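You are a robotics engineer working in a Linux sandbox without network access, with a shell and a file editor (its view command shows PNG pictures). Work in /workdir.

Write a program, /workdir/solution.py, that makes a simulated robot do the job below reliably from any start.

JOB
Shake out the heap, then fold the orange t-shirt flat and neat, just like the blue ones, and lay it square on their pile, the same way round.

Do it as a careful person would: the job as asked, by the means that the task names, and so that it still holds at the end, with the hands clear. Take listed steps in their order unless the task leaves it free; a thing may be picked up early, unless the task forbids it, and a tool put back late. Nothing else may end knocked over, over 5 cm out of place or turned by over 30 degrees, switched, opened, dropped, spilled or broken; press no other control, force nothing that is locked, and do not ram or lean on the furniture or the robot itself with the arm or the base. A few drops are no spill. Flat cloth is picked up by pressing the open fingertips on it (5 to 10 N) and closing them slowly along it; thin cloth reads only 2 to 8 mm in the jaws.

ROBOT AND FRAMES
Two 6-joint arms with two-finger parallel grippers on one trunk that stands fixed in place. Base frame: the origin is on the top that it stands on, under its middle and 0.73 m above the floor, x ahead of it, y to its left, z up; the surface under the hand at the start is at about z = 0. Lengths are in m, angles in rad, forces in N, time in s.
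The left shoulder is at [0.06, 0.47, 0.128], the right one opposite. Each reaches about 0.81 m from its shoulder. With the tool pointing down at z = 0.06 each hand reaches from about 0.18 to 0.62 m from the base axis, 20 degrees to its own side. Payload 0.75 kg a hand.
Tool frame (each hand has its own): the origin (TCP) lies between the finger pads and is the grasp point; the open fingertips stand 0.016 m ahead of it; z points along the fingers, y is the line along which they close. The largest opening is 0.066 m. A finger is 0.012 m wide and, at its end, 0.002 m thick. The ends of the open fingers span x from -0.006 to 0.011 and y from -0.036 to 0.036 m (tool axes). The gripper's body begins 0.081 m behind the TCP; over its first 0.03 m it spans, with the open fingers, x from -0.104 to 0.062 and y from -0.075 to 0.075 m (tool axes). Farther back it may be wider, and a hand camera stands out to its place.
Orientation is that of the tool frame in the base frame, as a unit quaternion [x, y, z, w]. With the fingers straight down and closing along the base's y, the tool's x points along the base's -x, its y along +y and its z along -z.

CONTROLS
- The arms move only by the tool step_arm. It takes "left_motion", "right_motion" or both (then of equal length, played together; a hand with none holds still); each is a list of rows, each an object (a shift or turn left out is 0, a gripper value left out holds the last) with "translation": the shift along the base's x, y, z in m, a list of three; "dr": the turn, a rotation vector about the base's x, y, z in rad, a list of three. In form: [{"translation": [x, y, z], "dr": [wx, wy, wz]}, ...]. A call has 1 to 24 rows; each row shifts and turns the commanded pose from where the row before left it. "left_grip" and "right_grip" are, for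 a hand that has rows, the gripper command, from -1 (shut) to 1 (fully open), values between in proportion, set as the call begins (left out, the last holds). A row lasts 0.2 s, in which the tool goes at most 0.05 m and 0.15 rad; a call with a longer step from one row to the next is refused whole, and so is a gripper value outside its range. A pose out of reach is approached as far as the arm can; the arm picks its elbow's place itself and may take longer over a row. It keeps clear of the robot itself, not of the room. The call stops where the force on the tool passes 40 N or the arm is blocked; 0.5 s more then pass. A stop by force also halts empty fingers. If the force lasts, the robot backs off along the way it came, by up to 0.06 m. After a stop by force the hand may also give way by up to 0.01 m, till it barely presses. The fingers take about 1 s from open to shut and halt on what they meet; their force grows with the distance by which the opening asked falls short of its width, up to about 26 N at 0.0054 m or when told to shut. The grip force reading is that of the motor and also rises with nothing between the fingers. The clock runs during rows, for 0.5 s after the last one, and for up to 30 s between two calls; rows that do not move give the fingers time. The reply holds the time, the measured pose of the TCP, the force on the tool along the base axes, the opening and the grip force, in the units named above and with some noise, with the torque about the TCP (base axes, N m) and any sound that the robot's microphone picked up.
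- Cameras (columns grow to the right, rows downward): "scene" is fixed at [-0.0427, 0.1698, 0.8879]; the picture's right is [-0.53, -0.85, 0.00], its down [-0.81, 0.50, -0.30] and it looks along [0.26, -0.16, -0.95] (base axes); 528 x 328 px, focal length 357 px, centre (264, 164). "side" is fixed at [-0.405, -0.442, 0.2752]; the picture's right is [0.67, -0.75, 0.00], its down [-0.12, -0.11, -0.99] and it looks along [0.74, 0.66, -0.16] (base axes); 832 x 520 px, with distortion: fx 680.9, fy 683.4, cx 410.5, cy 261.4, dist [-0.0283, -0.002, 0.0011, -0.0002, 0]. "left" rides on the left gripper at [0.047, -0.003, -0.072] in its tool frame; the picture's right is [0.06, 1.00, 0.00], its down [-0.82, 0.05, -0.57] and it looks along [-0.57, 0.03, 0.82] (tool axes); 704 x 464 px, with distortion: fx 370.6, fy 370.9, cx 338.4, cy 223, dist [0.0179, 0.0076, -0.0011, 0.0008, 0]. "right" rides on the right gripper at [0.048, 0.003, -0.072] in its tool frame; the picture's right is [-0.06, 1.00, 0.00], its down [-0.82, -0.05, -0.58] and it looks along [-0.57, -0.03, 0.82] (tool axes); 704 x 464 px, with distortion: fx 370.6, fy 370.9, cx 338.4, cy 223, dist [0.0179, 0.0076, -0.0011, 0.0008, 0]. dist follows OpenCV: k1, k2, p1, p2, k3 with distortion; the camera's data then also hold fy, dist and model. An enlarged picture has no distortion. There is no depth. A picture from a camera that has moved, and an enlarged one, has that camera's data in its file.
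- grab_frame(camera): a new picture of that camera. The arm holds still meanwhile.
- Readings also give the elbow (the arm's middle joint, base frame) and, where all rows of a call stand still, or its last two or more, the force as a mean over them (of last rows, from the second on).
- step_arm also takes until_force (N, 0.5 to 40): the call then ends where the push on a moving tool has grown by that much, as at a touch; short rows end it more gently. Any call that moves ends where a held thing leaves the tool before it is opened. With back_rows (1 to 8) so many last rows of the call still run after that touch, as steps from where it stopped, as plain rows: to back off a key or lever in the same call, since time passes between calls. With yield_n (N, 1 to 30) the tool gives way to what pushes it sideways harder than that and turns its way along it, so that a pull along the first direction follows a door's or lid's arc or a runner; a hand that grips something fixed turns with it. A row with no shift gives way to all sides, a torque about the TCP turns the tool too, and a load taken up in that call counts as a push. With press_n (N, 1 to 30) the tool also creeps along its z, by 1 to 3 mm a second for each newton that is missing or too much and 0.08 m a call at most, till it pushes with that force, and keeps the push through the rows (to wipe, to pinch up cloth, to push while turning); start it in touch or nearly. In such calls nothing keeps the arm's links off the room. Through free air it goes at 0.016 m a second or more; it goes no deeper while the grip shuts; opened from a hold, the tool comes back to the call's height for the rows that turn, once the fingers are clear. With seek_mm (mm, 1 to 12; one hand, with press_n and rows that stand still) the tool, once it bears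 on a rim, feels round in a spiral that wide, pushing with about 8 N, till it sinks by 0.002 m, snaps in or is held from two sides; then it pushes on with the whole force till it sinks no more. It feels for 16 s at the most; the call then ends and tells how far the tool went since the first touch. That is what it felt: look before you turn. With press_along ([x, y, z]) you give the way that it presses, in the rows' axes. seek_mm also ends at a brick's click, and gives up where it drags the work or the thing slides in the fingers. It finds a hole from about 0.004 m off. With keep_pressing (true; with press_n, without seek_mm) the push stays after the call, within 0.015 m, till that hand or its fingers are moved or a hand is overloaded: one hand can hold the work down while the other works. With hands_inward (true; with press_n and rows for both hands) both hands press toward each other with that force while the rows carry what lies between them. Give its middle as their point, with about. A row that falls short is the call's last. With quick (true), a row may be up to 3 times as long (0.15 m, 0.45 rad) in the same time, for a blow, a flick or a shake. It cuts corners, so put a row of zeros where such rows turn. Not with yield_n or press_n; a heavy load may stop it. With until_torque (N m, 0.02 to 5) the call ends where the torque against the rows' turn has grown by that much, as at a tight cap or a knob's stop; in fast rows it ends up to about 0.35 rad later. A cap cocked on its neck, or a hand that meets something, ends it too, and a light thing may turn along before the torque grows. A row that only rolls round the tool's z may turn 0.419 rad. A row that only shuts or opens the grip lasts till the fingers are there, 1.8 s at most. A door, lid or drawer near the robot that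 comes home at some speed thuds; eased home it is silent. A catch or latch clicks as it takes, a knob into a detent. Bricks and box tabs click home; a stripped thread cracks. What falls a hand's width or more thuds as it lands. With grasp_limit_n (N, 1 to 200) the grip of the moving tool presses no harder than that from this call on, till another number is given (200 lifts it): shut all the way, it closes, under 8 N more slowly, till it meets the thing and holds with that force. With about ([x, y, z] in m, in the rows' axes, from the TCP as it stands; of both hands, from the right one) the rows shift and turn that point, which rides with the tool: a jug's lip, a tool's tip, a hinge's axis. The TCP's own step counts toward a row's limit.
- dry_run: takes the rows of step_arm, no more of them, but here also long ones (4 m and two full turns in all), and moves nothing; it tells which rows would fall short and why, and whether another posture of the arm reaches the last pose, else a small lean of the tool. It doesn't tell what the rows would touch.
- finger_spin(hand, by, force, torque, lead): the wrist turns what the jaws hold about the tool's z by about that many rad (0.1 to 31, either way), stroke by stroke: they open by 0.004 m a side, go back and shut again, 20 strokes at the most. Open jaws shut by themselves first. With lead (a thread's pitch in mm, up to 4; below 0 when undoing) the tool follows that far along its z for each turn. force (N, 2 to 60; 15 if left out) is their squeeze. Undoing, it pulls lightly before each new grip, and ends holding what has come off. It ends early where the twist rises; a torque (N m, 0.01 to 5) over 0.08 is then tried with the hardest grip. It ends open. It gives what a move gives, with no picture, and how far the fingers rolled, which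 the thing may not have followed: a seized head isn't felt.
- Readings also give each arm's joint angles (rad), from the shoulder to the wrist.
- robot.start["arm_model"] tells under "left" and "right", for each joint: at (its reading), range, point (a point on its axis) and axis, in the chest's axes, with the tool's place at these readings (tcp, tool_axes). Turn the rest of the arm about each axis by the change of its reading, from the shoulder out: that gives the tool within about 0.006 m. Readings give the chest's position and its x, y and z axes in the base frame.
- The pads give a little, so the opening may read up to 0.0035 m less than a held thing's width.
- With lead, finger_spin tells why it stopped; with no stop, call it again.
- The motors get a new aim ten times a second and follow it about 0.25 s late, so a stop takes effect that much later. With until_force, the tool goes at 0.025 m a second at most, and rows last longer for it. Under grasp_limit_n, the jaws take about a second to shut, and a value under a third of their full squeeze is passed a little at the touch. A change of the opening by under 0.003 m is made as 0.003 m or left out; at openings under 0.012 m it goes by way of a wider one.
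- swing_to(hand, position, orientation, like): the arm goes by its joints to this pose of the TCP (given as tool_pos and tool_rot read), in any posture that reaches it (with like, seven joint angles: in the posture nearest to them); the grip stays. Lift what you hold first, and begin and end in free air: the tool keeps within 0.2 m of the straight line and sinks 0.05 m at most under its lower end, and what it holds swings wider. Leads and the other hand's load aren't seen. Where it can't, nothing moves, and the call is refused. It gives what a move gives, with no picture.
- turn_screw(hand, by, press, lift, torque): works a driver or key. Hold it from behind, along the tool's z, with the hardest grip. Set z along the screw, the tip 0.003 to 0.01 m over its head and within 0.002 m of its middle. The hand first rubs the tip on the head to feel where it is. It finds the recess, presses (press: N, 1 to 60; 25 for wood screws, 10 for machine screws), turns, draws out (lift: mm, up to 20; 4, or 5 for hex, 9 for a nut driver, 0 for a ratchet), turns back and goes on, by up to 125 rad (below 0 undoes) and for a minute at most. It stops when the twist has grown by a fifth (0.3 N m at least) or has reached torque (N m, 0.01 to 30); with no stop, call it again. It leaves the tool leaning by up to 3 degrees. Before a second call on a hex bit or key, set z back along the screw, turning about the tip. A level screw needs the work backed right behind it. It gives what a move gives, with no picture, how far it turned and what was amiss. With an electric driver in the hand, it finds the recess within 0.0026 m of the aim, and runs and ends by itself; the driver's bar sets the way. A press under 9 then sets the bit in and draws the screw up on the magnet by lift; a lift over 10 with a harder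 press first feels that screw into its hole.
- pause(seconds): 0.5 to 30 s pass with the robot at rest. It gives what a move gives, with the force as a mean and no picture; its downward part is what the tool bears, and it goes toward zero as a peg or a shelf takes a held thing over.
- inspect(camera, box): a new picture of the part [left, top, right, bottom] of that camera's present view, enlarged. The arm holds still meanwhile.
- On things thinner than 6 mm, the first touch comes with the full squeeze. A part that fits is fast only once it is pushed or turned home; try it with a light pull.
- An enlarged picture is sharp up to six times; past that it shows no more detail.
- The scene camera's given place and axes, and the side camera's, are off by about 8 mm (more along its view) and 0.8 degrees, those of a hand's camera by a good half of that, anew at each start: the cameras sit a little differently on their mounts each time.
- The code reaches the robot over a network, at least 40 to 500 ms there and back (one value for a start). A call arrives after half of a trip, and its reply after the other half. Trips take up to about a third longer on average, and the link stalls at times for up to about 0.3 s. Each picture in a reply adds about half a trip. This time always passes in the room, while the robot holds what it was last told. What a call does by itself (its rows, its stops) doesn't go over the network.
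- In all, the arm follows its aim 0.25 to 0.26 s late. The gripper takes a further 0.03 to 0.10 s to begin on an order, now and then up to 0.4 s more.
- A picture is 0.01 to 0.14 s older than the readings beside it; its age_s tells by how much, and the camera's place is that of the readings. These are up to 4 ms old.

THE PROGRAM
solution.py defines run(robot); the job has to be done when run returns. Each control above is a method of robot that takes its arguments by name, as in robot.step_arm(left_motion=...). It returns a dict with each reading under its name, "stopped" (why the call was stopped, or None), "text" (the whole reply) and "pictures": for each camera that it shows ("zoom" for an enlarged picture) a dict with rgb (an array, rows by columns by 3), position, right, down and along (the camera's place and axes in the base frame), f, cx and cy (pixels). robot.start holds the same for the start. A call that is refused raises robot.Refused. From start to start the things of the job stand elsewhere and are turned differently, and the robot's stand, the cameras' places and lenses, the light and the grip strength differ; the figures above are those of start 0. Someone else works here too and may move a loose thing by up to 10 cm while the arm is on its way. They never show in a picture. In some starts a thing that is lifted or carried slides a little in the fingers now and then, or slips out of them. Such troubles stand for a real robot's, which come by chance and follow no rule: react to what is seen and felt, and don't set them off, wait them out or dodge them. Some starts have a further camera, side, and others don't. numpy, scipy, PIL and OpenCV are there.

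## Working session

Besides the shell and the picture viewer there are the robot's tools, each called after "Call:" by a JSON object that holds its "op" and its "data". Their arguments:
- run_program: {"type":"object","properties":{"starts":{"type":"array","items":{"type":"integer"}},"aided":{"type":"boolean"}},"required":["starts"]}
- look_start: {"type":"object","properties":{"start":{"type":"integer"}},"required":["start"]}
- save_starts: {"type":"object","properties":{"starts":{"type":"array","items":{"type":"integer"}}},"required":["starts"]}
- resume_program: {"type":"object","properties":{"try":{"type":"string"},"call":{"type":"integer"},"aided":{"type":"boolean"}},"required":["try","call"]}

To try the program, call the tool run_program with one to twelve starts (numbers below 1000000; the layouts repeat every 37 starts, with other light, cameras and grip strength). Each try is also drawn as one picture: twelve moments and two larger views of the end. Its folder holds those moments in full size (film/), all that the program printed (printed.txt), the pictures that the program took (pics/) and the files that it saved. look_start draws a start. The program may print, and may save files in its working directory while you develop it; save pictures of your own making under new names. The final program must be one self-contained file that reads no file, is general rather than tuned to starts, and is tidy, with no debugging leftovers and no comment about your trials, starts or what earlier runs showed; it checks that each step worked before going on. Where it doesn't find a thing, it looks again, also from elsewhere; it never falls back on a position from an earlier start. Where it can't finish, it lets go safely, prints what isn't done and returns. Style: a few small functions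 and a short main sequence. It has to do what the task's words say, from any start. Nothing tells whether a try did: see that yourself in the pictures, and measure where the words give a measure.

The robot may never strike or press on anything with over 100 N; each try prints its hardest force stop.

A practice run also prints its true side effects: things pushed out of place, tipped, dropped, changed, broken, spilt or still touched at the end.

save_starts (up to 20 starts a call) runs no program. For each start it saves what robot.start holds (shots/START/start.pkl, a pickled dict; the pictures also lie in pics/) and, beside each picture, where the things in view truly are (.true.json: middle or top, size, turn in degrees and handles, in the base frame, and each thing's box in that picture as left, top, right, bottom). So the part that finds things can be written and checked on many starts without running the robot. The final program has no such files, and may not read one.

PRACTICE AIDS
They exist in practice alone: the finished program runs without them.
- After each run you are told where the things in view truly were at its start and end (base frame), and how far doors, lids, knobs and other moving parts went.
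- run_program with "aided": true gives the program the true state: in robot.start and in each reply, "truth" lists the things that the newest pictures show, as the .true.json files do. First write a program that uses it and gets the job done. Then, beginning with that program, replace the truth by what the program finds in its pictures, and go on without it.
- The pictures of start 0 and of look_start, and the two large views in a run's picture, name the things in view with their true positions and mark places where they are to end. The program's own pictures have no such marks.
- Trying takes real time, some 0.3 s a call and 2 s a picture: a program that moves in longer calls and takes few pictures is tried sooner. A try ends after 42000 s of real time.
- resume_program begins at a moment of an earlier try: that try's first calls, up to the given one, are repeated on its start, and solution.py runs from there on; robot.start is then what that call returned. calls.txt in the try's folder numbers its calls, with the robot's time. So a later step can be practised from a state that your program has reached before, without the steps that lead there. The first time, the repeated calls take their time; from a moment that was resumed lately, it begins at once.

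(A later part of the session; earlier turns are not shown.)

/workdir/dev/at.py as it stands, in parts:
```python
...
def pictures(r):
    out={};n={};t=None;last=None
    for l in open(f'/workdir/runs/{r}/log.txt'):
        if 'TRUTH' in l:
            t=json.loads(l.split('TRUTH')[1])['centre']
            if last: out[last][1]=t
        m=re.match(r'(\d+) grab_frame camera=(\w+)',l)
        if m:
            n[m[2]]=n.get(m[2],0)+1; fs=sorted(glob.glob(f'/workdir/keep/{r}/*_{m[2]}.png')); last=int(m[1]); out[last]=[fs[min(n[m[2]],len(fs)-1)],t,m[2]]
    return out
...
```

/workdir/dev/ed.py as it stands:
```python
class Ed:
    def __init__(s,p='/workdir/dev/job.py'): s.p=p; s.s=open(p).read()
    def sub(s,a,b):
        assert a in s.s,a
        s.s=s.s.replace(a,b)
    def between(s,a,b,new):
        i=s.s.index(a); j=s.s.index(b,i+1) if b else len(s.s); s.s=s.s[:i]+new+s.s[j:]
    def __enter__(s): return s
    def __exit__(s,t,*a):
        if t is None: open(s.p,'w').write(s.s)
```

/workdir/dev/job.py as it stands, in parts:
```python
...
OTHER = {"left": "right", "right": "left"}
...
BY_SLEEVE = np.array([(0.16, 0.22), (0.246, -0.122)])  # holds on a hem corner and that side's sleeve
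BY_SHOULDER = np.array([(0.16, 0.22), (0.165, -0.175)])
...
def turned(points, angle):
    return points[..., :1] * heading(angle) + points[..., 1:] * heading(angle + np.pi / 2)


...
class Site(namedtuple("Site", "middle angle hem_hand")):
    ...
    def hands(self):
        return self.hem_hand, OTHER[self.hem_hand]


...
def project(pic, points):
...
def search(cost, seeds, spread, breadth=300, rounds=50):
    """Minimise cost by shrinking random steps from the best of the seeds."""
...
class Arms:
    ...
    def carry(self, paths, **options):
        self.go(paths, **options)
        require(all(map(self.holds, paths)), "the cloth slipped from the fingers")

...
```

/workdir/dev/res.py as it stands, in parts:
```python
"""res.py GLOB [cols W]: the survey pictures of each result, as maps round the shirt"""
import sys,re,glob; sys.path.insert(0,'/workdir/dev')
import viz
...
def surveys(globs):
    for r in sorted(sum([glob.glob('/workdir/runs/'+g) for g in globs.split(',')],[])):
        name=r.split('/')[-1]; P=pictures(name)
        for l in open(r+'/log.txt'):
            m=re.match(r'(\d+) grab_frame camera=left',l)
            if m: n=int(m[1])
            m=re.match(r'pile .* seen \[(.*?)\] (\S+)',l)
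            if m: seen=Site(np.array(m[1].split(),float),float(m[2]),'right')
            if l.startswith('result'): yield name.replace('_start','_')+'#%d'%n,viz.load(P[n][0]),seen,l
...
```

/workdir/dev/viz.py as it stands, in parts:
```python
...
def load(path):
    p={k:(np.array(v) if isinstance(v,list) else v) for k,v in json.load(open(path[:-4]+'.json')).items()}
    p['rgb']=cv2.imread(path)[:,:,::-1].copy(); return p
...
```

View /workdir/pics/m0.png

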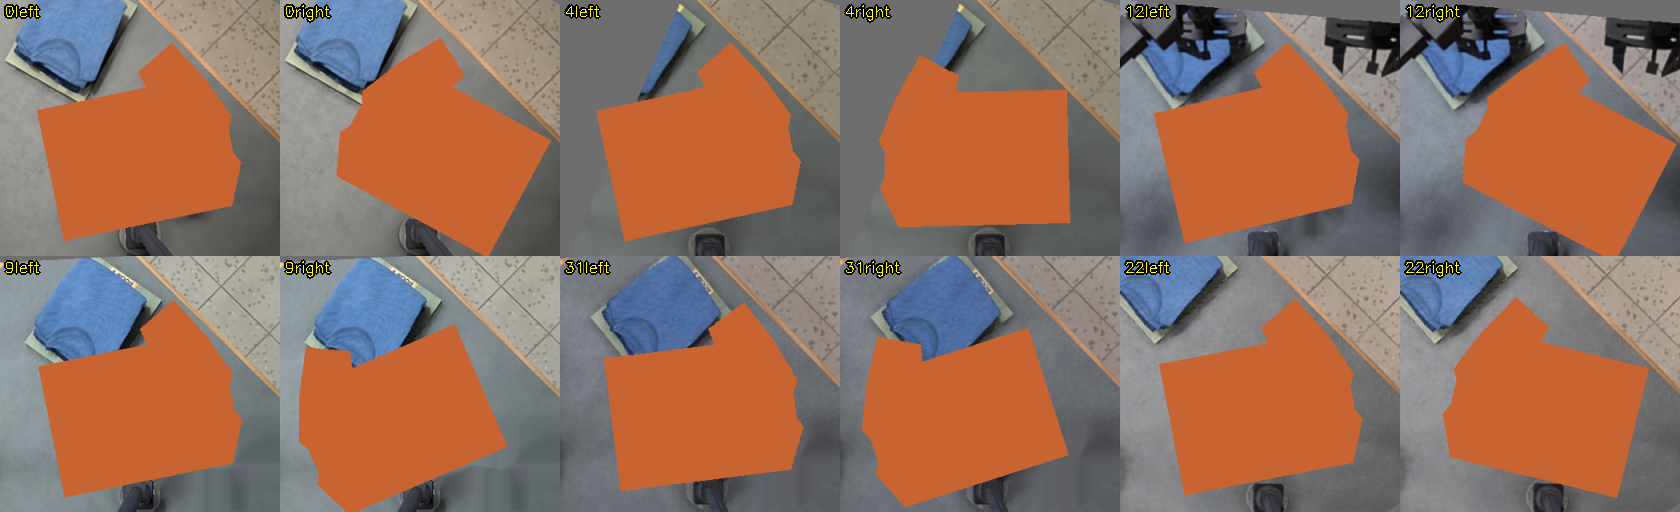

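```bash
cd /workdir; PYTHONPATH=dev python3 - <<'E'
from ed import Ed
with Ed() as e:
    e.sub("for hand, q in [*zip(site.hands(), BY_SLEEVE), (OTHER[site.hem_hand], BY_SHOULDER[1])]:\n            yield from (4","for hand, q in zip(site.hands(), BY_SLEEVE):\n            yield from (4")
    e.sub('''    arms.carry(paths, step=0.045)
    for _ in range(3):
        found = crease''','''    arms.carry(paths, step=0.045)
    least = {h: end + (0.012, 0) for h, end in ends.items()}  # a narrower flap springs open
    for _ in range(3):
        found = crease''')
    e.sub("excess = {h: np.clip(np.polyval(found, 0.8 * b) - line, -0.02, 0.02) if found else 0.0 for h, (_, b) in ends.items()}",
          "excess = {h: np.clip(np.polyval(found, 0.8 * b) - line, (a - least[h][0]) / 1.6, 0.02) if found else 0.0 for h, (a, b) in ends.items()}")
E
timeout 200 python3 -u dev/fake.py 22l; cp dev/job.py dev/job_v18_046.py; dev/build 6600
```

```text
Done: the orange shirt lies folded on the pile.
22l t 215.1 cpu 5 ['site left [ 0.212  0.023 -0.   ] 0.0', 'site left [ 0.206 -0.004  0.191] 0.8'] 0 []
```

Call:
{"op": "run_program", "data": {"starts": [157,158,169,153,148,165,164,150,161,182,155,178], "aided": true}}

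```text
start 157: the program ran to its end; ended at 412 s after 265 calls; force stops 0; side effects: none; picture: runs/046_start157/film.png
truly, at the start (base frame, m): orange t-shirt middle [0.067, -0.179, 0.036], its own corners (two of the hem, then the upper outer ends) [[0.115, -0.238, 0.002], [0.047, -0.191, 0.002], [0.13, -0.093, 0.001], [0.05, -0.276, 0.001]], the middle of its top edge [0.043, -0.071, 0.001], 17% lying open; folded blue t-shirt middle [0.425, 0.111, 0.043], turned 56.0 degrees; folded blue t-shirt middle [0.415, 0.119, 0.022], turned 53.0 degrees; guest laundry board middle [0.431, 0.113, 0.007], turned 55.0 degrees
truly, at the end (base frame, m): orange t-shirt middle [0.184, -0.153, 0.033], its own corners (two of the hem, then the upper outer ends) [[0.247, -0.092, 0.057], [0.256, -0.094, 0.006], [0.094, -0.16, 0.001], [0.205, -0.127, 0.002]], the middle of its top edge [0.218, -0.145, 0.006], 16% lying open; folded blue t-shirt middle [0.425, 0.111, 0.043], turned 56.0 degrees; folded blue t-shirt middle [0.415, 0.119, 0.022], turned 53.0 degrees; guest laundry board middle [0.431, 0.113, 0.007], turned 55.0 degrees
truly, parts that move: airer winch crank turns from 0 (shut) to 1440 (open) degrees: 0 at the start, 0 to 0 on the way, 0 at the end
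Setback: stopped in row 16 (left hand): the held thing left the tool; the commanded pose is now the measured one
Setback: the end of the shirt could not be picked up

start 158: the program ran to its end; ended at 393 s after 200 calls; force stops 0; side effects: none; picture: runs/046_start158/film.png
truly, at the start (base frame, m): orange t-shirt middle [0.23, -0.033, 0.036], its own corners (two of the hem, then the upper outer ends) [[0.182, 0.025, 0.002], [0.25, -0.021, 0.002], [0.167, -0.12, 0.001], [0.247, 0.064, 0.001]], the middle of its top edge [0.254, -0.141, 0.001], 18% lying open; folded blue t-shirt middle [0.573, 0.246, 0.043], turned 22.0 degrees; folded blue t-shirt middle [0.573, 0.255, 0.022], turned 19.0 degrees; guest laundry board middle [0.578, 0.245, 0.007], turned 21.0 degrees
truly, at the end (base frame, m): orange t-shirt middle [0.598, 0.228, 0.064], its own corners (two of the hem, then the upper outer ends) [[0.515, 0.3, 0.059], [0.569, 0.338, 0.063], [0.552, 0.21, 0.061], [0.578, 0.24, 0.066]], the middle of its top edge [0.557, 0.332, 0.058], 29% lying open; folded blue t-shirt middle [0.573, 0.246, 0.043], turned 22.0 degrees; folded blue t-shirt middle [0.573, 0.255, 0.022], turned 19.0 degrees; guest laundry board middle [0.578, 0.245, 0.007], turned 21.0 degrees
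truly, parts that move: airer winch crank turns from 0 (shut) to 1440 (open) degrees: 0 at the start, 0 to 0 on the way, 0 at the end

start 169: the program ran to its end; ended at 530 s after 280 calls; force stops 0; side effects: none; picture: runs/046_start169/film.png
truly, at the start (base frame, m): orange t-shirt middle [0.215, -0.026, 0.036], its own corners (two of the hem, then the upper outer ends) [[0.132, -0.009, 0.004], [0.213, 0.061, 0.001], [0.27, -0.013, 0.009], [0.229, -0.051, 0.001]], the middle of its top edge [0.261, -0.056, 0.015], 15% lying open; folded blue t-shirt middle [0.565, 0.249, 0.043], turned 30.0 degrees; folded blue t-shirt middle [0.569, 0.263, 0.022], turned 28.0 degrees; guest laundry board middle [0.571, 0.249, 0.007], turned 29.0 degrees
truly, at the end (base frame, m): orange t-shirt middle [0.538, 0.233, 0.065], its own corners (two of the hem, then the upper outer ends) [[0.386, 0.24, 0.028], [0.529, 0.324, 0.063], [0.486, 0.248, 0.064], [0.462, 0.247, 0.073]], the middle of its top edge [0.529, 0.285, 0.114], 26% lying open; folded blue t-shirt middle [0.565, 0.249, 0.043], turned 30.0 degrees; folded blue t-shirt middle [0.569, 0.263, 0.022], turned 28.0 degrees; guest laundry board middle [0.571, 0.249, 0.007], turned 29.0 degrees
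truly, parts that move: airer winch crank turns from 0 (shut) to 1440 (open) degrees: 0 at the start, 0 to 0 on the way, 0 at the end

start 153: the program ran to its end; ended at 272 s after 146 calls; force stops 0; side effects: none; picture: runs/046_start153/film.png
truly, at the start (base frame, m): orange t-shirt middle [0.23, -0.033, 0.036], its own corners (two of the hem, then the upper outer ends) [[0.182, 0.025, 0.002], [0.25, -0.021, 0.002], [0.167, -0.12, 0.001], [0.247, 0.064, 0.001]], the middle of its top edge [0.254, -0.141, 0.001], 18% lying open; folded blue t-shirt middle [0.555, 0.254, 0.043], turned 34.0 degrees; folded blue t-shirt middle [0.56, 0.27, 0.022], turned 32.0 degrees; guest laundry board middle [0.561, 0.254, 0.007], turned 33.0 degrees
truly, at the end (base frame, m): orange t-shirt middle [0.547, 0.253, 0.069], its own corners (two of the hem, then the upper outer ends) [[0.494, 0.32, 0.067], [0.522, 0.346, 0.055], [0.529, 0.246, 0.058], [0.499, 0.254, 0.081]], the middle of its top edge [0.494, 0.344, 0.055], 25% lying open; folded blue t-shirt middle [0.555, 0.254, 0.043], turned 34.0 degrees; folded blue t-shirt middle [0.56, 0.27, 0.022], turned 32.0 degrees; guest laundry board middle [0.561, 0.254, 0.007], turned 33.0 degrees
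truly, parts that move: airer winch crank turns from 0 (shut) to 1440 (open) degrees: 0 at the start, 0 to 0 on the way, 0 at the end
Done: the orange shirt lies folded on the pile.

start 148: the program ran to its end; ended at 316 s after 192 calls; force stops 0; side effects: none; picture: runs/046_start148/film.png
truly, at the start (base frame, m): orange t-shirt middle [0.138, -0.108, 0.036], its own corners (two of the hem, then the upper outer ends) [[0.186, -0.167, 0.002], [0.117, -0.121, 0.002], [0.201, -0.022, 0.001], [0.121, -0.205, 0.001]], the middle of its top edge [0.114, -0.001, 0.001], 17% lying open; folded blue t-shirt middle [0.492, 0.158, 0.043], turned 62.0 degrees; folded blue t-shirt middle [0.481, 0.166, 0.022], turned 59.0 degrees; guest laundry board middle [0.498, 0.161, 0.007], turned 60.0 degrees
truly, at the end (base frame, m): orange t-shirt middle [0.489, 0.15, 0.068], its own corners (two of the hem, then the upper outer ends) [[0.372, 0.149, 0.055], [0.427, 0.243, 0.07], [0.5, 0.205, 0.07], [0.502, 0.156, 0.059]], the middle of its top edge [0.386, 0.187, 0.057], 26% lying open; folded blue t-shirt middle [0.493, 0.158, 0.043], turned 62.0 degrees; folded blue t-shirt middle [0.482, 0.166, 0.022], turned 59.0 degrees; guest laundry board middle [0.498, 0.161, 0.007], turned 60.0 degrees
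truly, parts that move: airer winch crank turns from 0 (shut) to 1440 (open) degrees: 0 at the start, 0 to 0 on the way, 0 at the end

start 165: the program ran to its end; ended at 505 s after 273 calls; force stops 0; side effects: none; picture: runs/046_start165/film.png
truly, at the start (base frame, m): orange t-shirt middle [0.153, -0.115, 0.036], its own corners (two of the hem, then the upper outer ends) [[0.236, -0.133, 0.004], [0.155, -0.203, 0.001], [0.098, -0.129, 0.009], [0.139, -0.091, 0.001]], the middle of its top edge [0.106, -0.086, 0.015], 15% lying open; folded blue t-shirt middle [0.498, 0.175, 0.043], turned 53.0 degrees; folded blue t-shirt middle [0.488, 0.185, 0.022], turned 51.0 degrees; guest laundry board middle [0.504, 0.178, 0.007], turned 52.0 degrees
truly, at the end (base frame, m): orange t-shirt middle [0.496, 0.168, 0.07], its own corners (two of the hem, then the upper outer ends) [[0.412, 0.19, 0.055], [0.462, 0.253, 0.066], [0.474, 0.132, 0.059], [0.468, 0.164, 0.06]], the middle of its top edge [0.43, 0.236, 0.072], 25% lying open; folded blue t-shirt middle [0.498, 0.176, 0.043], turned 53.0 degrees; folded blue t-shirt middle [0.488, 0.185, 0.022], turned 51.0 degrees; guest laundry board middle [0.504, 0.178, 0.007], turned 52.0 degrees
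truly, parts that move: airer winch crank turns from 0 (shut) to 1440 (open) degrees: 0 at the start, 0 to 0 on the way, 0 at the end

start 164: the program ran to its end; ended at 371 s after 174 calls; force stops 0; side effects: none; picture: runs/046_start164/film.png
truly, at the start (base frame, m): orange t-shirt middle [0.215, -0.026, 0.036], its own corners (two of the hem, then the upper outer ends) [[0.132, -0.009, 0.004], [0.213, 0.061, 0.001], [0.27, -0.013, 0.009], [0.229, -0.051, 0.001]], the middle of its top edge [0.261, -0.056, 0.015], 15% lying open; folded blue t-shirt middle [0.546, 0.241, 0.043], turned 53.0 degrees; folded blue t-shirt middle [0.537, 0.252, 0.022], turned 50.0 degrees; guest laundry board middle [0.552, 0.243, 0.007], turned 51.0 degrees
truly, at the end (base frame, m): orange t-shirt middle [0.228, 0.013, 0.008], its own corners (two of the hem, then the upper outer ends) [[0.343, 0.059, 0.016], [0.104, 0.247, 0.028], [0.441, 0.142, 0.008], [0.098, -0.203, 0.023]], the middle of its top edge [0.346, -0.128, 0.002], 61% lying open; folded blue t-shirt middle [0.546, 0.241, 0.043], turned 53.0 degrees; folded blue t-shirt middle [0.537, 0.252, 0.022], turned 50.0 degrees; guest laundry board middle [0.552, 0.243, 0.007], turned 51.0 degrees
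truly, parts that move: airer winch crank turns from 0 (shut) to 1440 (open) degrees: 0 at the start, 0 to 0 on the way, 0 at the end

start 150: the program ran to its end; ended at 294 s after 181 calls; force stops 0; side effects: none; picture: runs/046_start150/film.png
truly, at the start (base frame, m): orange t-shirt middle [0.23, -0.033, 0.036], its own corners (two of the hem, then the upper outer ends) [[0.182, 0.025, 0.002], [0.25, -0.021, 0.002], [0.167, -0.12, 0.001], [0.247, 0.064, 0.001]], the middle of its top edge [0.254, -0.141, 0.001], 18% lying open; folded blue t-shirt middle [0.554, 0.258, 0.043], turned 28.0 degrees; folded blue t-shirt middle [0.557, 0.271, 0.022], turned 25.0 degrees; guest laundry board middle [0.56, 0.258, 0.007], turned 27.0 degrees
truly, at the end (base frame, m): orange t-shirt middle [0.564, 0.262, 0.069], its own corners (two of the hem, then the upper outer ends) [[0.465, 0.304, 0.055], [0.536, 0.358, 0.06], [0.606, 0.343, 0.084], [0.575, 0.298, 0.06]], the middle of its top edge [0.513, 0.352, 0.056], 27% lying open; folded blue t-shirt middle [0.554, 0.258, 0.043], turned 28.0 degrees; folded blue t-shirt middle [0.557, 0.271, 0.022], turned 25.0 degrees; guest laundry board middle [0.56, 0.258, 0.007], turned 27.0 degrees
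truly, parts that move: airer winch crank turns from 0 (shut) to 1440 (open) degrees: 0 at the start, 0 to 0 on the way, 0 at the end
Setback: the shirt hangs bunched up
Done: the orange shirt lies folded on the pile.

start 161: the program ran to its end; ended at 293 s after 172 calls; force stops 0; side effects: none; picture: runs/046_start161/film.png
truly, at the start (base frame, m): orange t-shirt middle [0.215, -0.026, 0.036], its own corners (two of the hem, then the upper outer ends) [[0.132, -0.009, 0.004], [0.213, 0.061, 0.001], [0.27, -0.013, 0.009], [0.229, -0.051, 0.001]], the middle of its top edge [0.261, -0.056, 0.015], 15% lying open; folded blue t-shirt middle [0.561, 0.257, 0.043], turned 49.0 degrees; folded blue t-shirt middle [0.555, 0.27, 0.022], turned 47.0 degrees; guest laundry board middle [0.567, 0.259, 0.007], turned 48.0 degrees
truly, at the end (base frame, m): orange t-shirt middle [0.57, 0.266, 0.067], its own corners (two of the hem, then the upper outer ends) [[0.468, 0.316, 0.061], [0.5, 0.377, 0.052], [0.577, 0.316, 0.07], [0.561, 0.271, 0.058]], the middle of its top edge [0.484, 0.328, 0.063], 25% lying open; folded blue t-shirt middle [0.56, 0.257, 0.043], turned 50.0 degrees; folded blue t-shirt middle [0.555, 0.27, 0.022], turned 47.0 degrees; guest laundry board middle [0.567, 0.259, 0.007], turned 48.0 degrees
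truly, parts that move: airer winch crank turns from 0 (shut) to 1440 (open) degrees: 0 at the start, 0 to 0 on the way, 0 at the end
Done: the orange shirt lies folded on the pile.

start 182: the program ran to its end; ended at 365 s after 214 calls; force stops 0; side effects: none; picture: runs/046_start182/film.png
truly, at the start (base frame, m): orange t-shirt middle [0.23, -0.033, 0.036], its own corners (two of the hem, then the upper outer ends) [[0.182, 0.025, 0.002], [0.25, -0.021, 0.002], [0.167, -0.12, 0.001], [0.247, 0.064, 0.001]], the middle of its top edge [0.254, -0.141, 0.001], 18% lying open; folded blue t-shirt middle [0.575, 0.244, 0.043], turned 39.0 degrees; folded blue t-shirt middle [0.578, 0.26, 0.022], turned 37.0 degrees; guest laundry board middle [0.581, 0.245, 0.007], turned 38.0 degrees
truly, at the end (base frame, m): orange t-shirt middle [0.577, 0.268, 0.069], its own corners (two of the hem, then the upper outer ends) [[0.473, 0.297, 0.055], [0.559, 0.379, 0.054], [0.58, 0.257, 0.058], [0.502, 0.281, 0.074]], the middle of its top edge [0.519, 0.365, 0.064], 26% lying open; folded blue t-shirt middle [0.575, 0.244, 0.043], turned 39.0 degrees; folded blue t-shirt middle [0.578, 0.26, 0.022], turned 37.0 degrees; guest laundry board middle [0.581, 0.245, 0.007], turned 38.0 degrees
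truly, parts that move: airer winch crank turns from 0 (shut) to 1440 (open) degrees: 0 at the start, 0 to 0 on the way, 0 at the end

start 155: the program ran to its end; ended at 427 s after 224 calls; force stops 0; side effects: none; picture: runs/046_start155/film.png
truly, at the start (base frame, m): orange t-shirt middle [0.215, -0.026, 0.036], its own corners (two of the hem, then the upper outer ends) [[0.132, -0.009, 0.004], [0.213, 0.061, 0.001], [0.27, -0.013, 0.009], [0.229, -0.051, 0.001]], the middle of its top edge [0.261, -0.056, 0.015], 15% lying open; folded blue t-shirt middle [0.554, 0.253, 0.043], turned 49.0 degrees; folded blue t-shirt middle [0.549, 0.265, 0.022], turned 46.0 degrees; guest laundry board middle [0.559, 0.255, 0.007], turned 47.0 degrees
truly, at the end (base frame, m): orange t-shirt middle [0.51, 0.399, 0.037], its own corners (two of the hem, then the upper outer ends) [[0.412, 0.41, 0.003], [0.446, 0.488, 0.002], [0.466, 0.437, 0.028], [0.534, 0.402, 0.044]], the middle of its top edge [0.408, 0.432, 0.002], 23% lying open; folded blue t-shirt middle [0.554, 0.253, 0.043], turned 49.0 degrees; folded blue t-shirt middle [0.549, 0.265, 0.022], turned 46.0 degrees; guest laundry board middle [0.559, 0.255, 0.007], turned 47.0 degrees
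truly, parts that move: airer winch crank turns from 0 (shut) to 1440 (open) degrees: 0 at the start, 0 to 0 on the way, 0 at the end
Setback: the sides are not folded in neatly

start 178: the program ran to its end; ended at 338 s after 187 calls; force stops 0; side effects: none; picture: runs/046_start178/film.png
truly, at the start (base frame, m): orange t-shirt middle [0.144, -0.097, 0.036], its own corners (two of the hem, then the upper outer ends) [[0.061, -0.08, 0.004], [0.142, -0.009, 0.001], [0.199, -0.084, 0.009], [0.158, -0.121, 0.001]], the middle of its top edge [0.191, -0.126, 0.015], 15% lying open; folded blue t-shirt middle [0.499, 0.174, 0.043], turned 33.0 degrees; folded blue t-shirt middle [0.504, 0.19, 0.022], turned 31.0 degrees; guest laundry board middle [0.505, 0.174, 0.007], turned 32.0 degrees
truly, at the end (base frame, m): orange t-shirt middle [0.507, 0.168, 0.068], its own corners (two of the hem, then the upper outer ends) [[0.426, 0.238, 0.065], [0.454, 0.264, 0.063], [0.501, 0.162, 0.058], [0.46, 0.174, 0.07]], the middle of its top edge [0.43, 0.261, 0.062], 25% lying open; folded blue t-shirt middle [0.499, 0.174, 0.043], turned 33.0 degrees; folded blue t-shirt middle [0.504, 0.19, 0.022], turned 31.0 degrees; guest laundry board middle [0.505, 0.174, 0.007], turned 32.0 degrees
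truly, parts that move: airer winch crank turns from 0 (shut) to 1440 (open) degrees: 0 at the start, 0 to 0 on the way, 0 at the end
```

```bash
cd /workdir; dev/keep 046; sed -i 's/substr($0,1,125)/substr($0,1,135)/; s/|finger|/|/; s/|way|collar at//' dev/dg; dev/dg 046 | cut -c1-330
```

```text
1.7G	keep
== runs/046_start148
SHAKE S0.27 (1.05/3.75) V0.315 (1.15/2.3p) V0.334 (0.17/0.53) [far 0.068, 0.097] 0.67] 
  #94 w2378 strip [0.159 0.121] -0.17 [0.206 0.486] fill 0.91 
  #120 w2819 pile [0.485 0.157] 59.8 seen [0.489 0.154] 0.951 
  #148 w3218 packet [ 0.169 -0.18 ] -1.272 [0.221 0.25 ] fill 0.89 
  #160 w3552 span 0.168 0.169 0.07 
  #162 w3556 short 0.0 
  #180 w4006 result [-0.022 -0.001] 0.04 [0.212 0.227] out 0.014 fill 1.00 wr 0.035 mid 0.016 edge 0.026 blue 0.0000 
  #190 w4131 result [-0.011 0.001] 0.04 [0.21 0.224] out 0.014 fill 1.00 wr 0.062 mid 0.013 edge 0.014 blue 0.0000 
  #192 w4133 REJECTED the shirt on the pile is not neat 
  #192 w4133     if time.time()-robot.t0>WALL-3000: note('REJECTED',e); raise TimeoutError
  #192 w4133 TimeoutError
== runs/046_start150
SHAKE 
  #40 w876 SETBACK the shirt hangs bunched up SHAKE S0.399 (0.3/0.64) [far 0.006, 0.105] 0.39] 
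  #105 w2735 strip [0.215 0.147] -0.04 [0.221 0.489] fill 0.9 
  #128 w3076 pile [0.554 0.262] 25.6 seen [0.55 0.262] 0.46 
  #136 w3251 packet [ 0.265 -0.026] -1.292 [0.223 0.259] fill 0.89 
  #148 w3586 span 0.159 0.165 0.0 
  #150 w3592 short 0.041 
  #177 w4331 result [0.004 0.001] 0.06 [0.22 0.226] out 0.008 fill 1.01 wr 0.034 mid 0.005 edge 0.013 blue 0.0000 
  #179 w4333 ACCEPTED 
== runs/046_start153
SHAKE S0.382 (0.27/0.54) [far 3.161, 0.104] 0.51] 
  #64 w1494 strip [ 0.203 -0.133] -0.06 [0.207 0.499] fill 0.91 
  #88 w1984 pile [0.556 0.252] 33.2 seen [0.559 0.246] 0.6 
  #96 w2179 packet [ 0.251 -0.045] 1.69 [0.214 0.258] fill 0.88 
  #108 w2671 span 0.144 0.168 0.02 
  #110 w2693 short 0.032 
  #132 w3487 result [0.005 0.02 ] 0.14 [0.203 0.226] out 0.010 fill 1.00 wr 0.032 mid 0.005 edge 0.028 blue 0.0017 
  #142 w3625 result [-0.006 -0.005] 0.0 [0.203 0.222] out 0.011 fill 1.00 wr 0.027 mid 0.012 edge 0.008 blue 0.0000 
  #144 w3627 ACCEPTED 
== runs/046_start155
SHAKE S0.372 (0.19/0.5) [far -0.094, 0.108] 0.84] 
  #79 w1356 strip [0.183 0.118] -0.2 [0.258 0.494] fill 0.79 
  #79 w1356 SETBACK the sides are not folded in neatly S0.403 (0.43/0.86) S0.403 (0.51/1.01) S0.396 (0.24/0.48p) S0.394 (0.25/0.51) [far -0.015, 0.104] 0.46] 
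  #159 w3364 strip [0.196 0.125] -0.09 [0.214 0.491] fill 0.91 
  #185 w3806 pile [0.542 0.256] 46.7 seen [0.537 0.24 ] 0.801 
  #193 w3960 packet [ 0.228 -0.073] -1.332 [0.217 0.256] fill 0.87 
  #205 w4408 span 0.147 0.167 -0.01 
  #207 w4420 short 0.011 
  #222 w4791 result [ 0.063 -0.129] 0.32 [0.167 0.199] out 0.010 fill 1.00 wr 0.036 mid 0.027 edge 0.159 blue 0.0328 
  #224 w4793 REJECTED the shirt on the pile is not neat 
  #224 w4793     if time.time()-robot.t0>WALL-3000: note('REJECTED',e); raise TimeoutError
  #224 w4793 TimeoutError
== runs/046_start157
SHAKE S0.278 
  #44 w1105 SETBACK stopped in row 16 (left hand): the held thing left the tool; the commanded pose is now the measured one SHAKE SHAKE V0.374 (1.11/2.22) SHAKE 
  #262 w5127 SETBACK the end of the shirt could not be picked up 
  #265 w5215     if time.time()-robot.t0>WALL-2000: raise TimeoutError
  #265 w5215 TimeoutError
== runs/046_start158
SHAKE SHAKE V0.322 (0.49/0.98) S0.391 (0.42/0.85p) S0.395 (0.13/0.26) [far 3.153, 0.109] 0.33] 
  #112 w2765 strip [ 0.191 -0.132] -0.02 [0.222 0.488] fill 0.9 
  #135 w3242 pile [0.571 0.249] 19.6 seen [0.555 0.239] 0.39 
  #143 w3411 packet [ 0.242 -0.061] 1.68 [0.234 0.249] fill 0.89 
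  #156 w3659 packet [ 0.244 -0.06 ] 1.72 [0.236 0.251] fill 0.87 
  #168 w4037 span 0.159 0.171 -0.03 
  #170 w4064 short 0.049 
  #198 w4818 result [0.01 0.02] 0.23 [0.222 0.208] out 0.012 fill 0.98 wr 0.042 mid 0.030 edge 0.041 blue 0.0044 
  #200 w4820 REJECTED the shirt on the pile is not neat 
  #200 w4820     if time.time()-robot.t0>WALL-3000: note('REJECTED',e); raise TimeoutError
  #200 w4820 TimeoutError
== runs/046_start161
SHAKE S0.358 (0.68/1.35) S0.397 (0.19/0.81p) S0.399 (0.21/0.44) [far -0.022, 0.103] 0.21] 
  #88 w1942 strip [0.198 0.122] 0.01 [0.194 0.489] fill 0.94 
  #112 w2458 pile [0.559 0.263] 47.8 seen [0.561 0.271] 0.821 
  #120 w2622 packet [ 0.236 -0.04 ] -1.292 [0.204 0.244] fill 0.9 
  #132 w2990 span 0.148 0.159 -0.02 
  #134 w2999 short 0.021 
  #158 w3739 result [ 0.018 -0.011] 0.01 [0.192 0.21 ] out 0.009 fill 1.00 wr 0.021 mid 0.002 edge 0.026 blue 0.0000 
  #168 w3862 result [ 0.006 -0.003] 0.07 [0.192 0.214] out 0.009 fill 1.00 wr 0.027 mid 0.007 edge 0.018 blue 0.0000 
  #170 w3864 ACCEPTED 
== runs/046_start164
SHAKE S0.38 (0.5/1.01) S0.38 (0.65/1.31) S0.393 (0.38/0.77p) S0.395 (0.67/1.34) S0.395 (0.51/1.02) S0.388 (0.52/1.03p) S0.388 (1.01/2.03) S0.388 (0.48/0.97) S0.388 (0.8/1.6p) SHAKE V0.289 (2.17/4.33) SHAKE 
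  #174 w4863     if time.time()-robot.t0>WALL-2000: raise TimeoutError
  #174 w4863 TimeoutError
== runs/046_start165
SHAKE S0.381 (1.08/2.17p) S0.348 (0.95/1.91) S0.365 (0.68/1.37p) V0.337 (0.98/1.96) S0.347 (1.17/2.34p) V0.321 (1.37/2.74) SHAKE V0.342 (0.95/1.91p) SHAKE S0.397 (0.62/1.24p) S0.372 (0.26/0.53) [far 3.112, 0.108] 0.56] 
  #211 w5021 strip [ 0.192 -0.13 ] 0.08 [0.217 0.481] fill 0.87 
  #234 w5282 pile [0.492 0.18 ] 50.4 seen [0.482 0.174] 0.831 
  #242 w5380 packet [ 0.201 -0.136] 1.74 [0.224 0.247] fill 0.86 
  #254 w5580 span 0.158 0.162 -0.04 
  #256 w5585 short 0.0 
  #271 w5798 result [-0.014 0.005] 0.07 [0.218 0.212] out 0.018 fill 1.00 wr 0.029 mid 0.005 edge 0.022 blue 0.0009 
  #273 w5799 REJECTED the shirt on the pile is not neat 
  #273 w5799     if time.time()-robot.t0>WALL-3000: note('REJECTED',e); raise TimeoutError
  #273 w5799 TimeoutError
== runs/046_start169
SHAKE S0.347 (2.34/4.69) SHAKE S0.377 (0.4/0.8) SHAKE S0.291 (0.51/1.02p) S0.388 (0.41/0.81) [far 3.123, 0.109] 0.98] 
  #193 w3968 strip [ 0.198 -0.123] -0.07 [0.218 0.51 ] fill 0.91 
  #216 w4439 pile [0.55 0.253] 30.3 seen [0.555 0.208] 0.54 
  #242 w4697 packet [ 0.249 -0.044] 1.76 [0.228 0.265] fill 0.9 
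  #254 w4919 span 0.15 0.161 -0.02 
  #256 w4928 short 0.026 
  #278 w5386 result [-0.028 0.004] 0.04 [0.211 0.215] out 0.019 fill 1.00 wr 0.080 mid 0.011 edge 0.032 blue 0.0000 
  #280 w5387 REJECTED the shirt on the pile is not neat 
  #280 w5387     if time.time()-robot.t0>WALL-3000: note('REJECTED',e); raise TimeoutError
  #280 w5387 TimeoutError
== runs/046_start178
SHAKE S0.303 (1.46/2.92p) SHAKE S0.385 (0.51/1.03p) S0.382 (0.17/0.35) [far 3.14, 0.101] 0.45] 
  #113 w3005 strip [ 0.196 -0.138] -0.12 [0.202 0.492] fill 0.92 
  #137 w3512 pile [0.491 0.185] 30.8 seen [0.483 0.185] 0.52 
  #156 w3868 packet [ 0.209 -0.148] 1.66 [0.207 0.256] fill 0.9 
  #168 w4256 span 0.141 0.173 0.06 
  #170 w4269 short 0.0 
  #185 w4642 result [0.006 0.004] 0.17 [0.187 0.226] out 0.012 fill 1.00 wr 0.031 mid 0.004 edge 0.025 blue 0.0000 
  #187 w4644 REJECTED the shirt on the pile is not neat 
  #187 w4644     if time.time()-robot.t0>WALL-3000: note('REJECTED',e); raise TimeoutError
  #187 w4644 TimeoutError
== runs/046_start182
SHAKE V0.344 (1.73/3.47p) SHAKE S0.373 (1.23/2.46p) S0.347 (0.84/1.69) S0.383 (0.45/0.89p) S0.397 (0.27/0.55) [far 3.162, 0.104] 0.64] 
  #137 w3212 strip [ 0.218 -0.133] 0.04 [0.214 0.482] fill 0.88 
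  #161 w3530 pile [0.562 0.259] 37.8 seen [0.563 0.273] 0.62 
  #175 w3784 packet [ 0.26 -0.044] 1.69 [0.216 0.261] fill 0.89 
  #187 w4168 span 0.17 0.167 0.03 
  #189 w4178 short 0.023 
  #212 w4719 result [ 0.014 -0.013] 0.07 [0.214 0.215] out 0.015 fill 1.00 wr 0.027 mid 0.020 edge 0.023 blue 0.0000 
  #214 w4721 REJECTED the shirt on the pile is not neat 
  #214 w4721     if time.time()-robot.t0>WALL-3000: note('REJECTED',e); raise TimeoutError
  #214 w4721 TimeoutError
```

```bash
cd /workdir; python3 dev/res.py '046*' 7 280; cp pics/m0.png pics/m1.png; cat > dev/stage.py <<'E'
"""stage.py GLOB: strip, packet, scoop and first survey of each landing, one to a column"""
import sys,re,glob,json; sys.path.insert(0,'/workdir/dev')
import viz
from at import pictures
from job import *
W=int(sys.argv[2]) if len(sys.argv)>2 else 200
def crop(f,mid,ang,z,hw,hl):
    pic=viz.load(f); a,b=np.meshgrid(np.linspace(-hw,hw,W),np.linspace(-hl,hl,int(W*hl/hw))); xy=mid+turned(np.dstack([a,-b]),ang)
    uv=project(pic,np.dstack([xy,np.full(a.shape,z)])).astype('f4')-0.5
    return cv2.remap(pic['rgb'][:,:,::-1].copy(),uv[...,0],uv[...,1],cv2.INTER_CUBIC)
cols=[]
for r in sorted(sum([glob.glob('/workdir/runs/'+g) for g in sys.argv[1].split(',')],[])):
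    name=r.split('/')[-1]; P=pictures(name); col=[]; last={}
    for l in open(r+'/log.txt'):
        m=re.match(r'(\d+) grab_frame camera=(\w+)',l)
        if m: last[m[2]]=P[int(m[1])][0]
        if l.startswith('fit') and 'far' in l: left=np.cos(json.loads(re.search(r'\[.*?\]',l)[0])[2])>0
        m=re.match(r'(strip|packet) \[(.*?)\] (\S+)',l)
        if m:
            mid,ang=np.array(m[2].split(),float),float(m[3])+np.pi*left
            col=[crop(last['scene'],mid,ang,0.01,0.15,0.27)] if m[1]=='strip' else col[:1]+[crop(last['scene'],mid,ang,0.01,0.15,0.15)]
        m=re.match(r'pile .* seen \[(.*?)\] (\S+)',l)
        if m: seen=np.array(m[1].split(),float),float(m[2])
        if l.startswith('result') and len(col)==2:
            o=np.vstack(col+[crop(last['left'],*seen,0.068,0.15,0.15)]); cv2.putText(o,name[9:],(2,16),0,0.6,(0,255,255),2); cols.append(o); col=[]
cv2.imwrite('/workdir/pics/m0.png',np.hstack(cols))
E
python3 dev/stage.py '046*' 200
```

```text
(no output)
```

View /workdir/pics/m0.png

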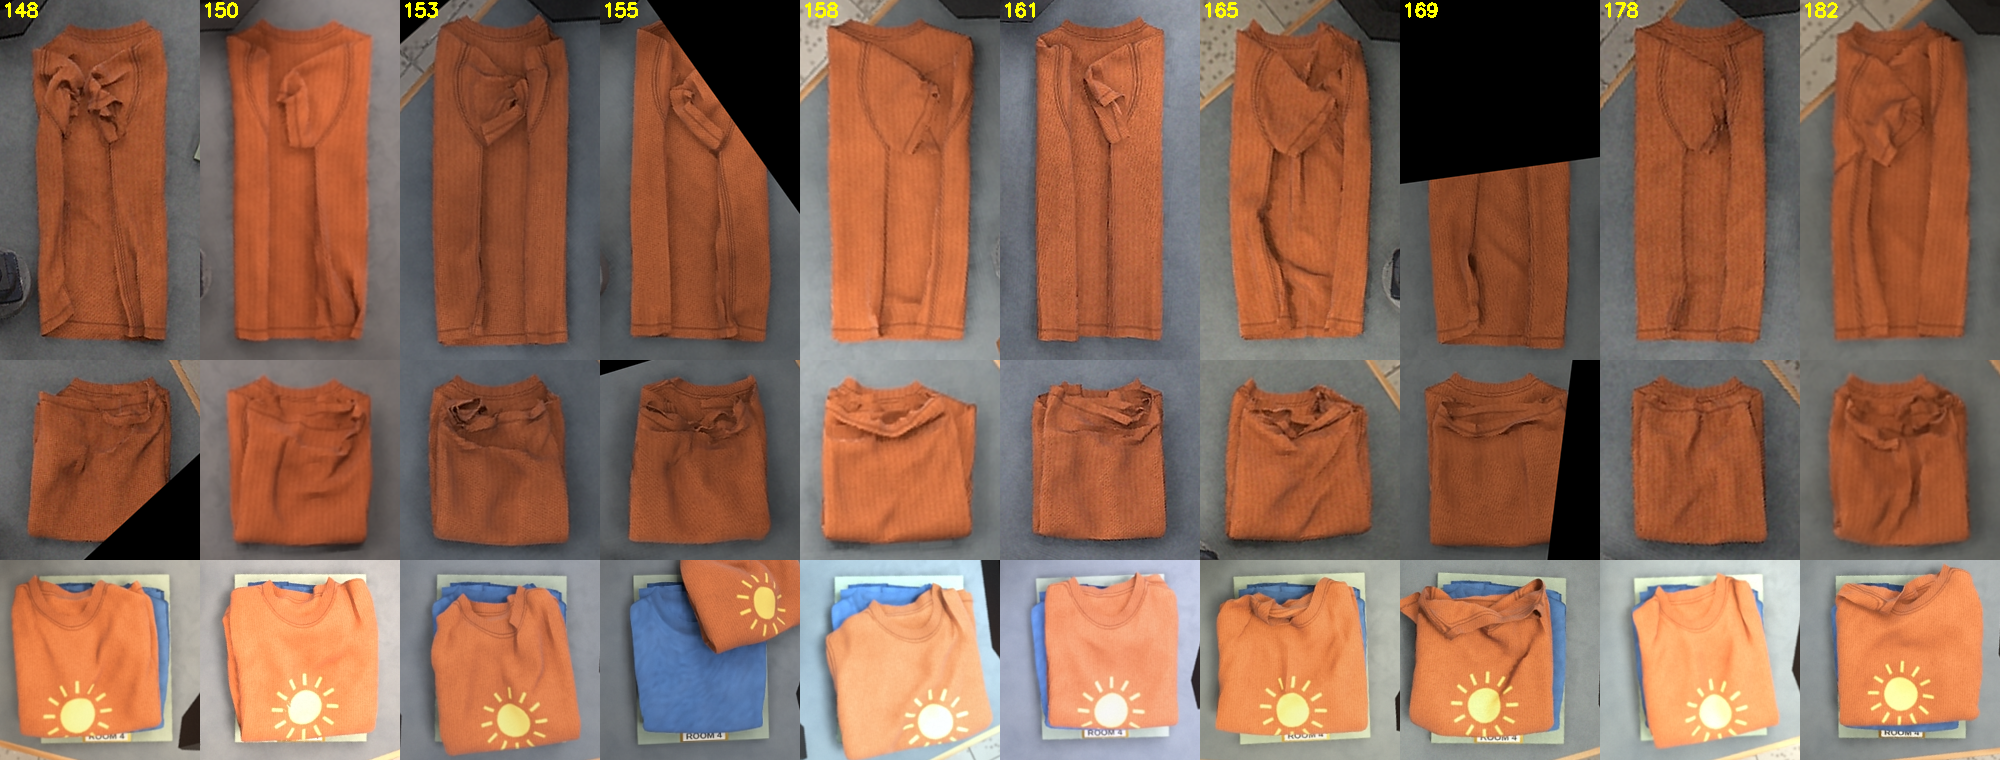

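View /workdir/pics/m1.png

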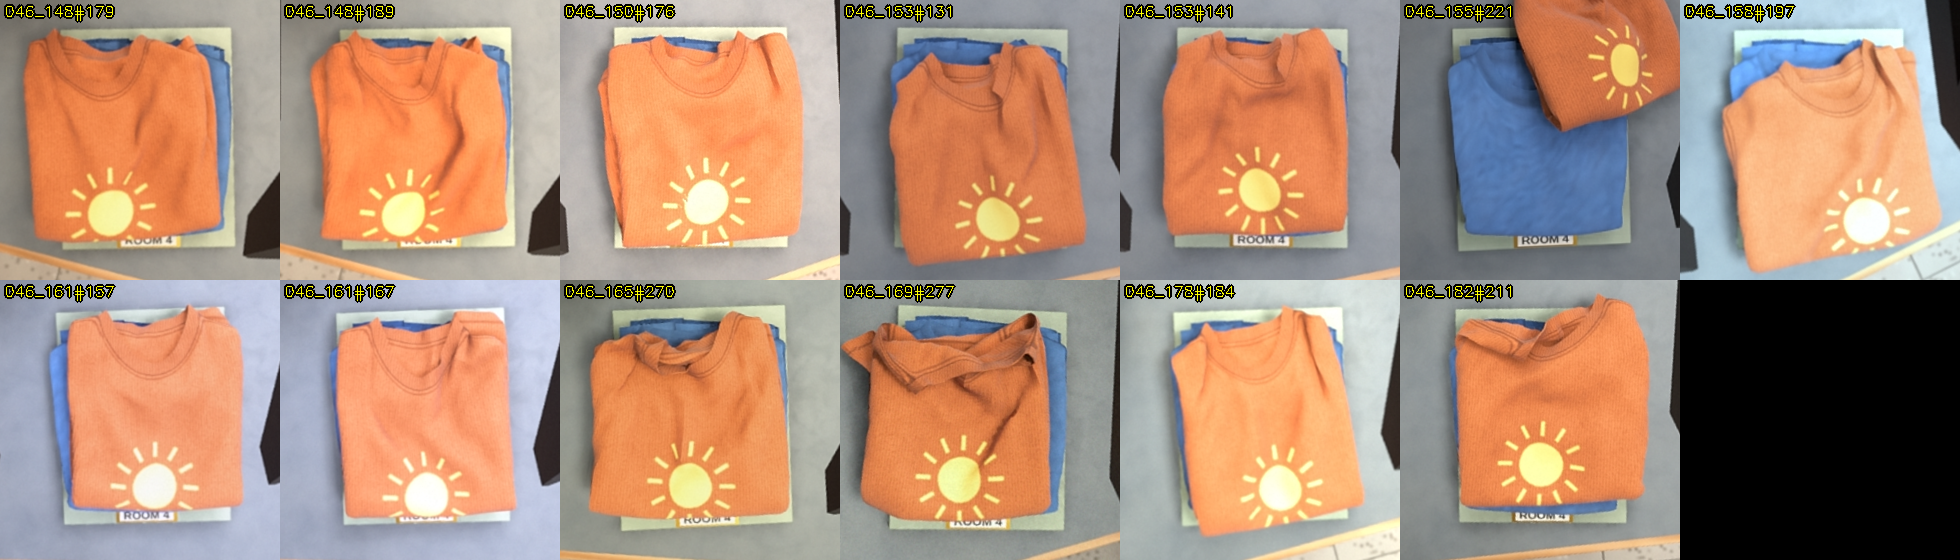

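```bash
cd /workdir; for s in 148 150 153 155 158 161 165 169 178 182; do echo -n "$s: "; grep "camera=side" runs/046_start$s/log.txt | awk '{printf $1" "}'; echo; done; awk '/^[0-9]+ /{n=$1} n>=202&&n<=220' runs/046_start155/log.txt | grep -vE "BLUE|grab|TRUTH" | cut -c1-230
```

```text
148: 155 161 164 173 181 191 
150: 143 149 152 162 170 178 180 
153: 103 109 112 118 125 133 143 145 
155: 200 206 209 215 223 
158: 150 163 169 172 184 191 199 
161: 127 133 136 144 151 159 169 171 
165: 249 255 258 264 272 
169: 249 255 258 264 271 279 
178: 163 169 172 178 186 
182: 182 188 191 197 205 213 
202 step_arm left=5 right=5 left_grip=-1.0 right_grip=-1.0 w=4232 t=392.1 L[0.2855, 0.0029, 0.035] F[-9.2, 7.9, 3.2] q=2.6 n=33 g=0.009 R[0.3057, -0.1268, 0.0352] F[-3.5, -4.1, 3.5] q=-0.8 n=8 g=0.009
203 step_arm left=7 right=7 w=4286 t=394.2 L[0.2667, 0.0017, 0.0894] F[3.7, -5.7, -1.1] q=2.3 n=33 g=0.009 R[0.2878, -0.1325, 0.0868] F[5.9, 4.7, -4.2] q=-1.0 n=7 g=0.009
204 step_arm left=1 right=1 w=4309 t=395.1 L[0.264, 0.0107, 0.0823] F[6.3, -8.8, -6.8] q=2.3 n=33 g=0.009 R[0.2898, -0.1416, 0.0868] F[6.7, 5.7, -6.6] q=-1.0 n=8 g=0.009
205 step_arm left=20 press_n=5 w=4408 t=399.8 L[0.2603, 0.0304, 0.0838] F[7.2, -12.3, -7.2] q=2.3 n=33 g=0.009
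span 0.147 0.167 -0.01
short 0.011
208 step_arm left=14 right=14 w=4496 t=403.9 L[0.2738, 0.0187, 0.2778] F[-5.3, 6.5, -7.3] q=2.3 n=32 g=0.009 R[0.2562, -0.1405, 0.2613] F[2.1, -1.2, -6.6] q=-2.2 n=7 g=0.0086
211 step_arm left=12 right=12 w=4573 t=407.6 L[0.6749, 0.2214, 0.2596] F[-10.3, 2.1, -0.9] q=1.2 n=33 g=0.0086 R[0.5823, 0.0979, 0.2472] F[-17.6, -13.2, -3.5] q=-0.5 n=7 g=0.0086
212 step_arm left=2 right=2 w=4594 t=408.7 L[0.6813, 0.2253, 0.2597] F[-24.6, 2.5, -6.8] q=1.2 n=33 g=0.0086 R[0.5844, 0.1008, 0.256] F[-18.7, -16.6, -3.6] q=-0.5 n=8 g=0.0086
213 step_arm left=12 right=12 w=4657 t=411.8 L[0.5457, 0.3413, 0.0994] F[2.8, -0.7, 2.5] q=-0.6 n=33 g=0.0086 R[0.4459, 0.2089, 0.0879] F[-10.2, -17.8, 2.2] q=-1.6 n=7 g=0.0086
214 step_arm left=2 right=2 w=4680 t=413.0 L[0.546, 0.346, 0.0898] F[-14.7, -3.6, 3.5] q=-0.6 n=33 g=0.0086 R[0.4494, 0.2148, 0.0959] F[-11.6, -19.7, 1.6] q=-1.6 n=7 g=0.0086
217 step_arm left=2 right=2 w=4712 t=414.7 L[0.5445, 0.3462, 0.0977] F[-1.5, -2.0, -7.0] q=-0.6 n=33 g=0.0086 R[0.4489, 0.2153, 0.0827] F[13.7, 21.0, -3.0] q=-1.6 n=7 g=0.0086
218 step_arm left=7 right=7 left_grip=-0.39 right_grip=-0.39 w=4741 t=416.8 L[0.5525, 0.4063, 0.1323] F[-7.3, -3.1, -2.7] q=-0.5 n=0 g=0.0199 R[0.4206, 0.1671, 0.1113] F[9.8, 17.5, -3.6] q=-1.6 n=0 g=0.0195
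219 step_arm left=15 right=15 left_grip=-0.39 right_grip=-0.39 quick=True w=4785 t=420.5 L[0.2904, 0.4124, 0.2036] F[10.1, -1.2, 3.2] q=0.0 n=0 g=0.0195 R[0.2897, -0.4164, 0.1992] F[7.8, 2.4, 2.5] q=-0.0 n=0 g=0.0195
220 step_arm left=10 left_grip=1.0 quick=True w=4788 t=423.2 L[0.5015, 0.2739, 0.436] F[-15.2, 5.0, -17.3] q=2.7 n=0 g=0.0659
```

```bash
cd /workdir; python3 dev/at.py 5 380 0.22 046_165:255,258,264,265,272 046_182:188,191,197,198,213 046_169:255,258,264,265,279 046_161:133,136,144,145,159 046_178:169,172,178,179,186
```

```text
(no output)
```

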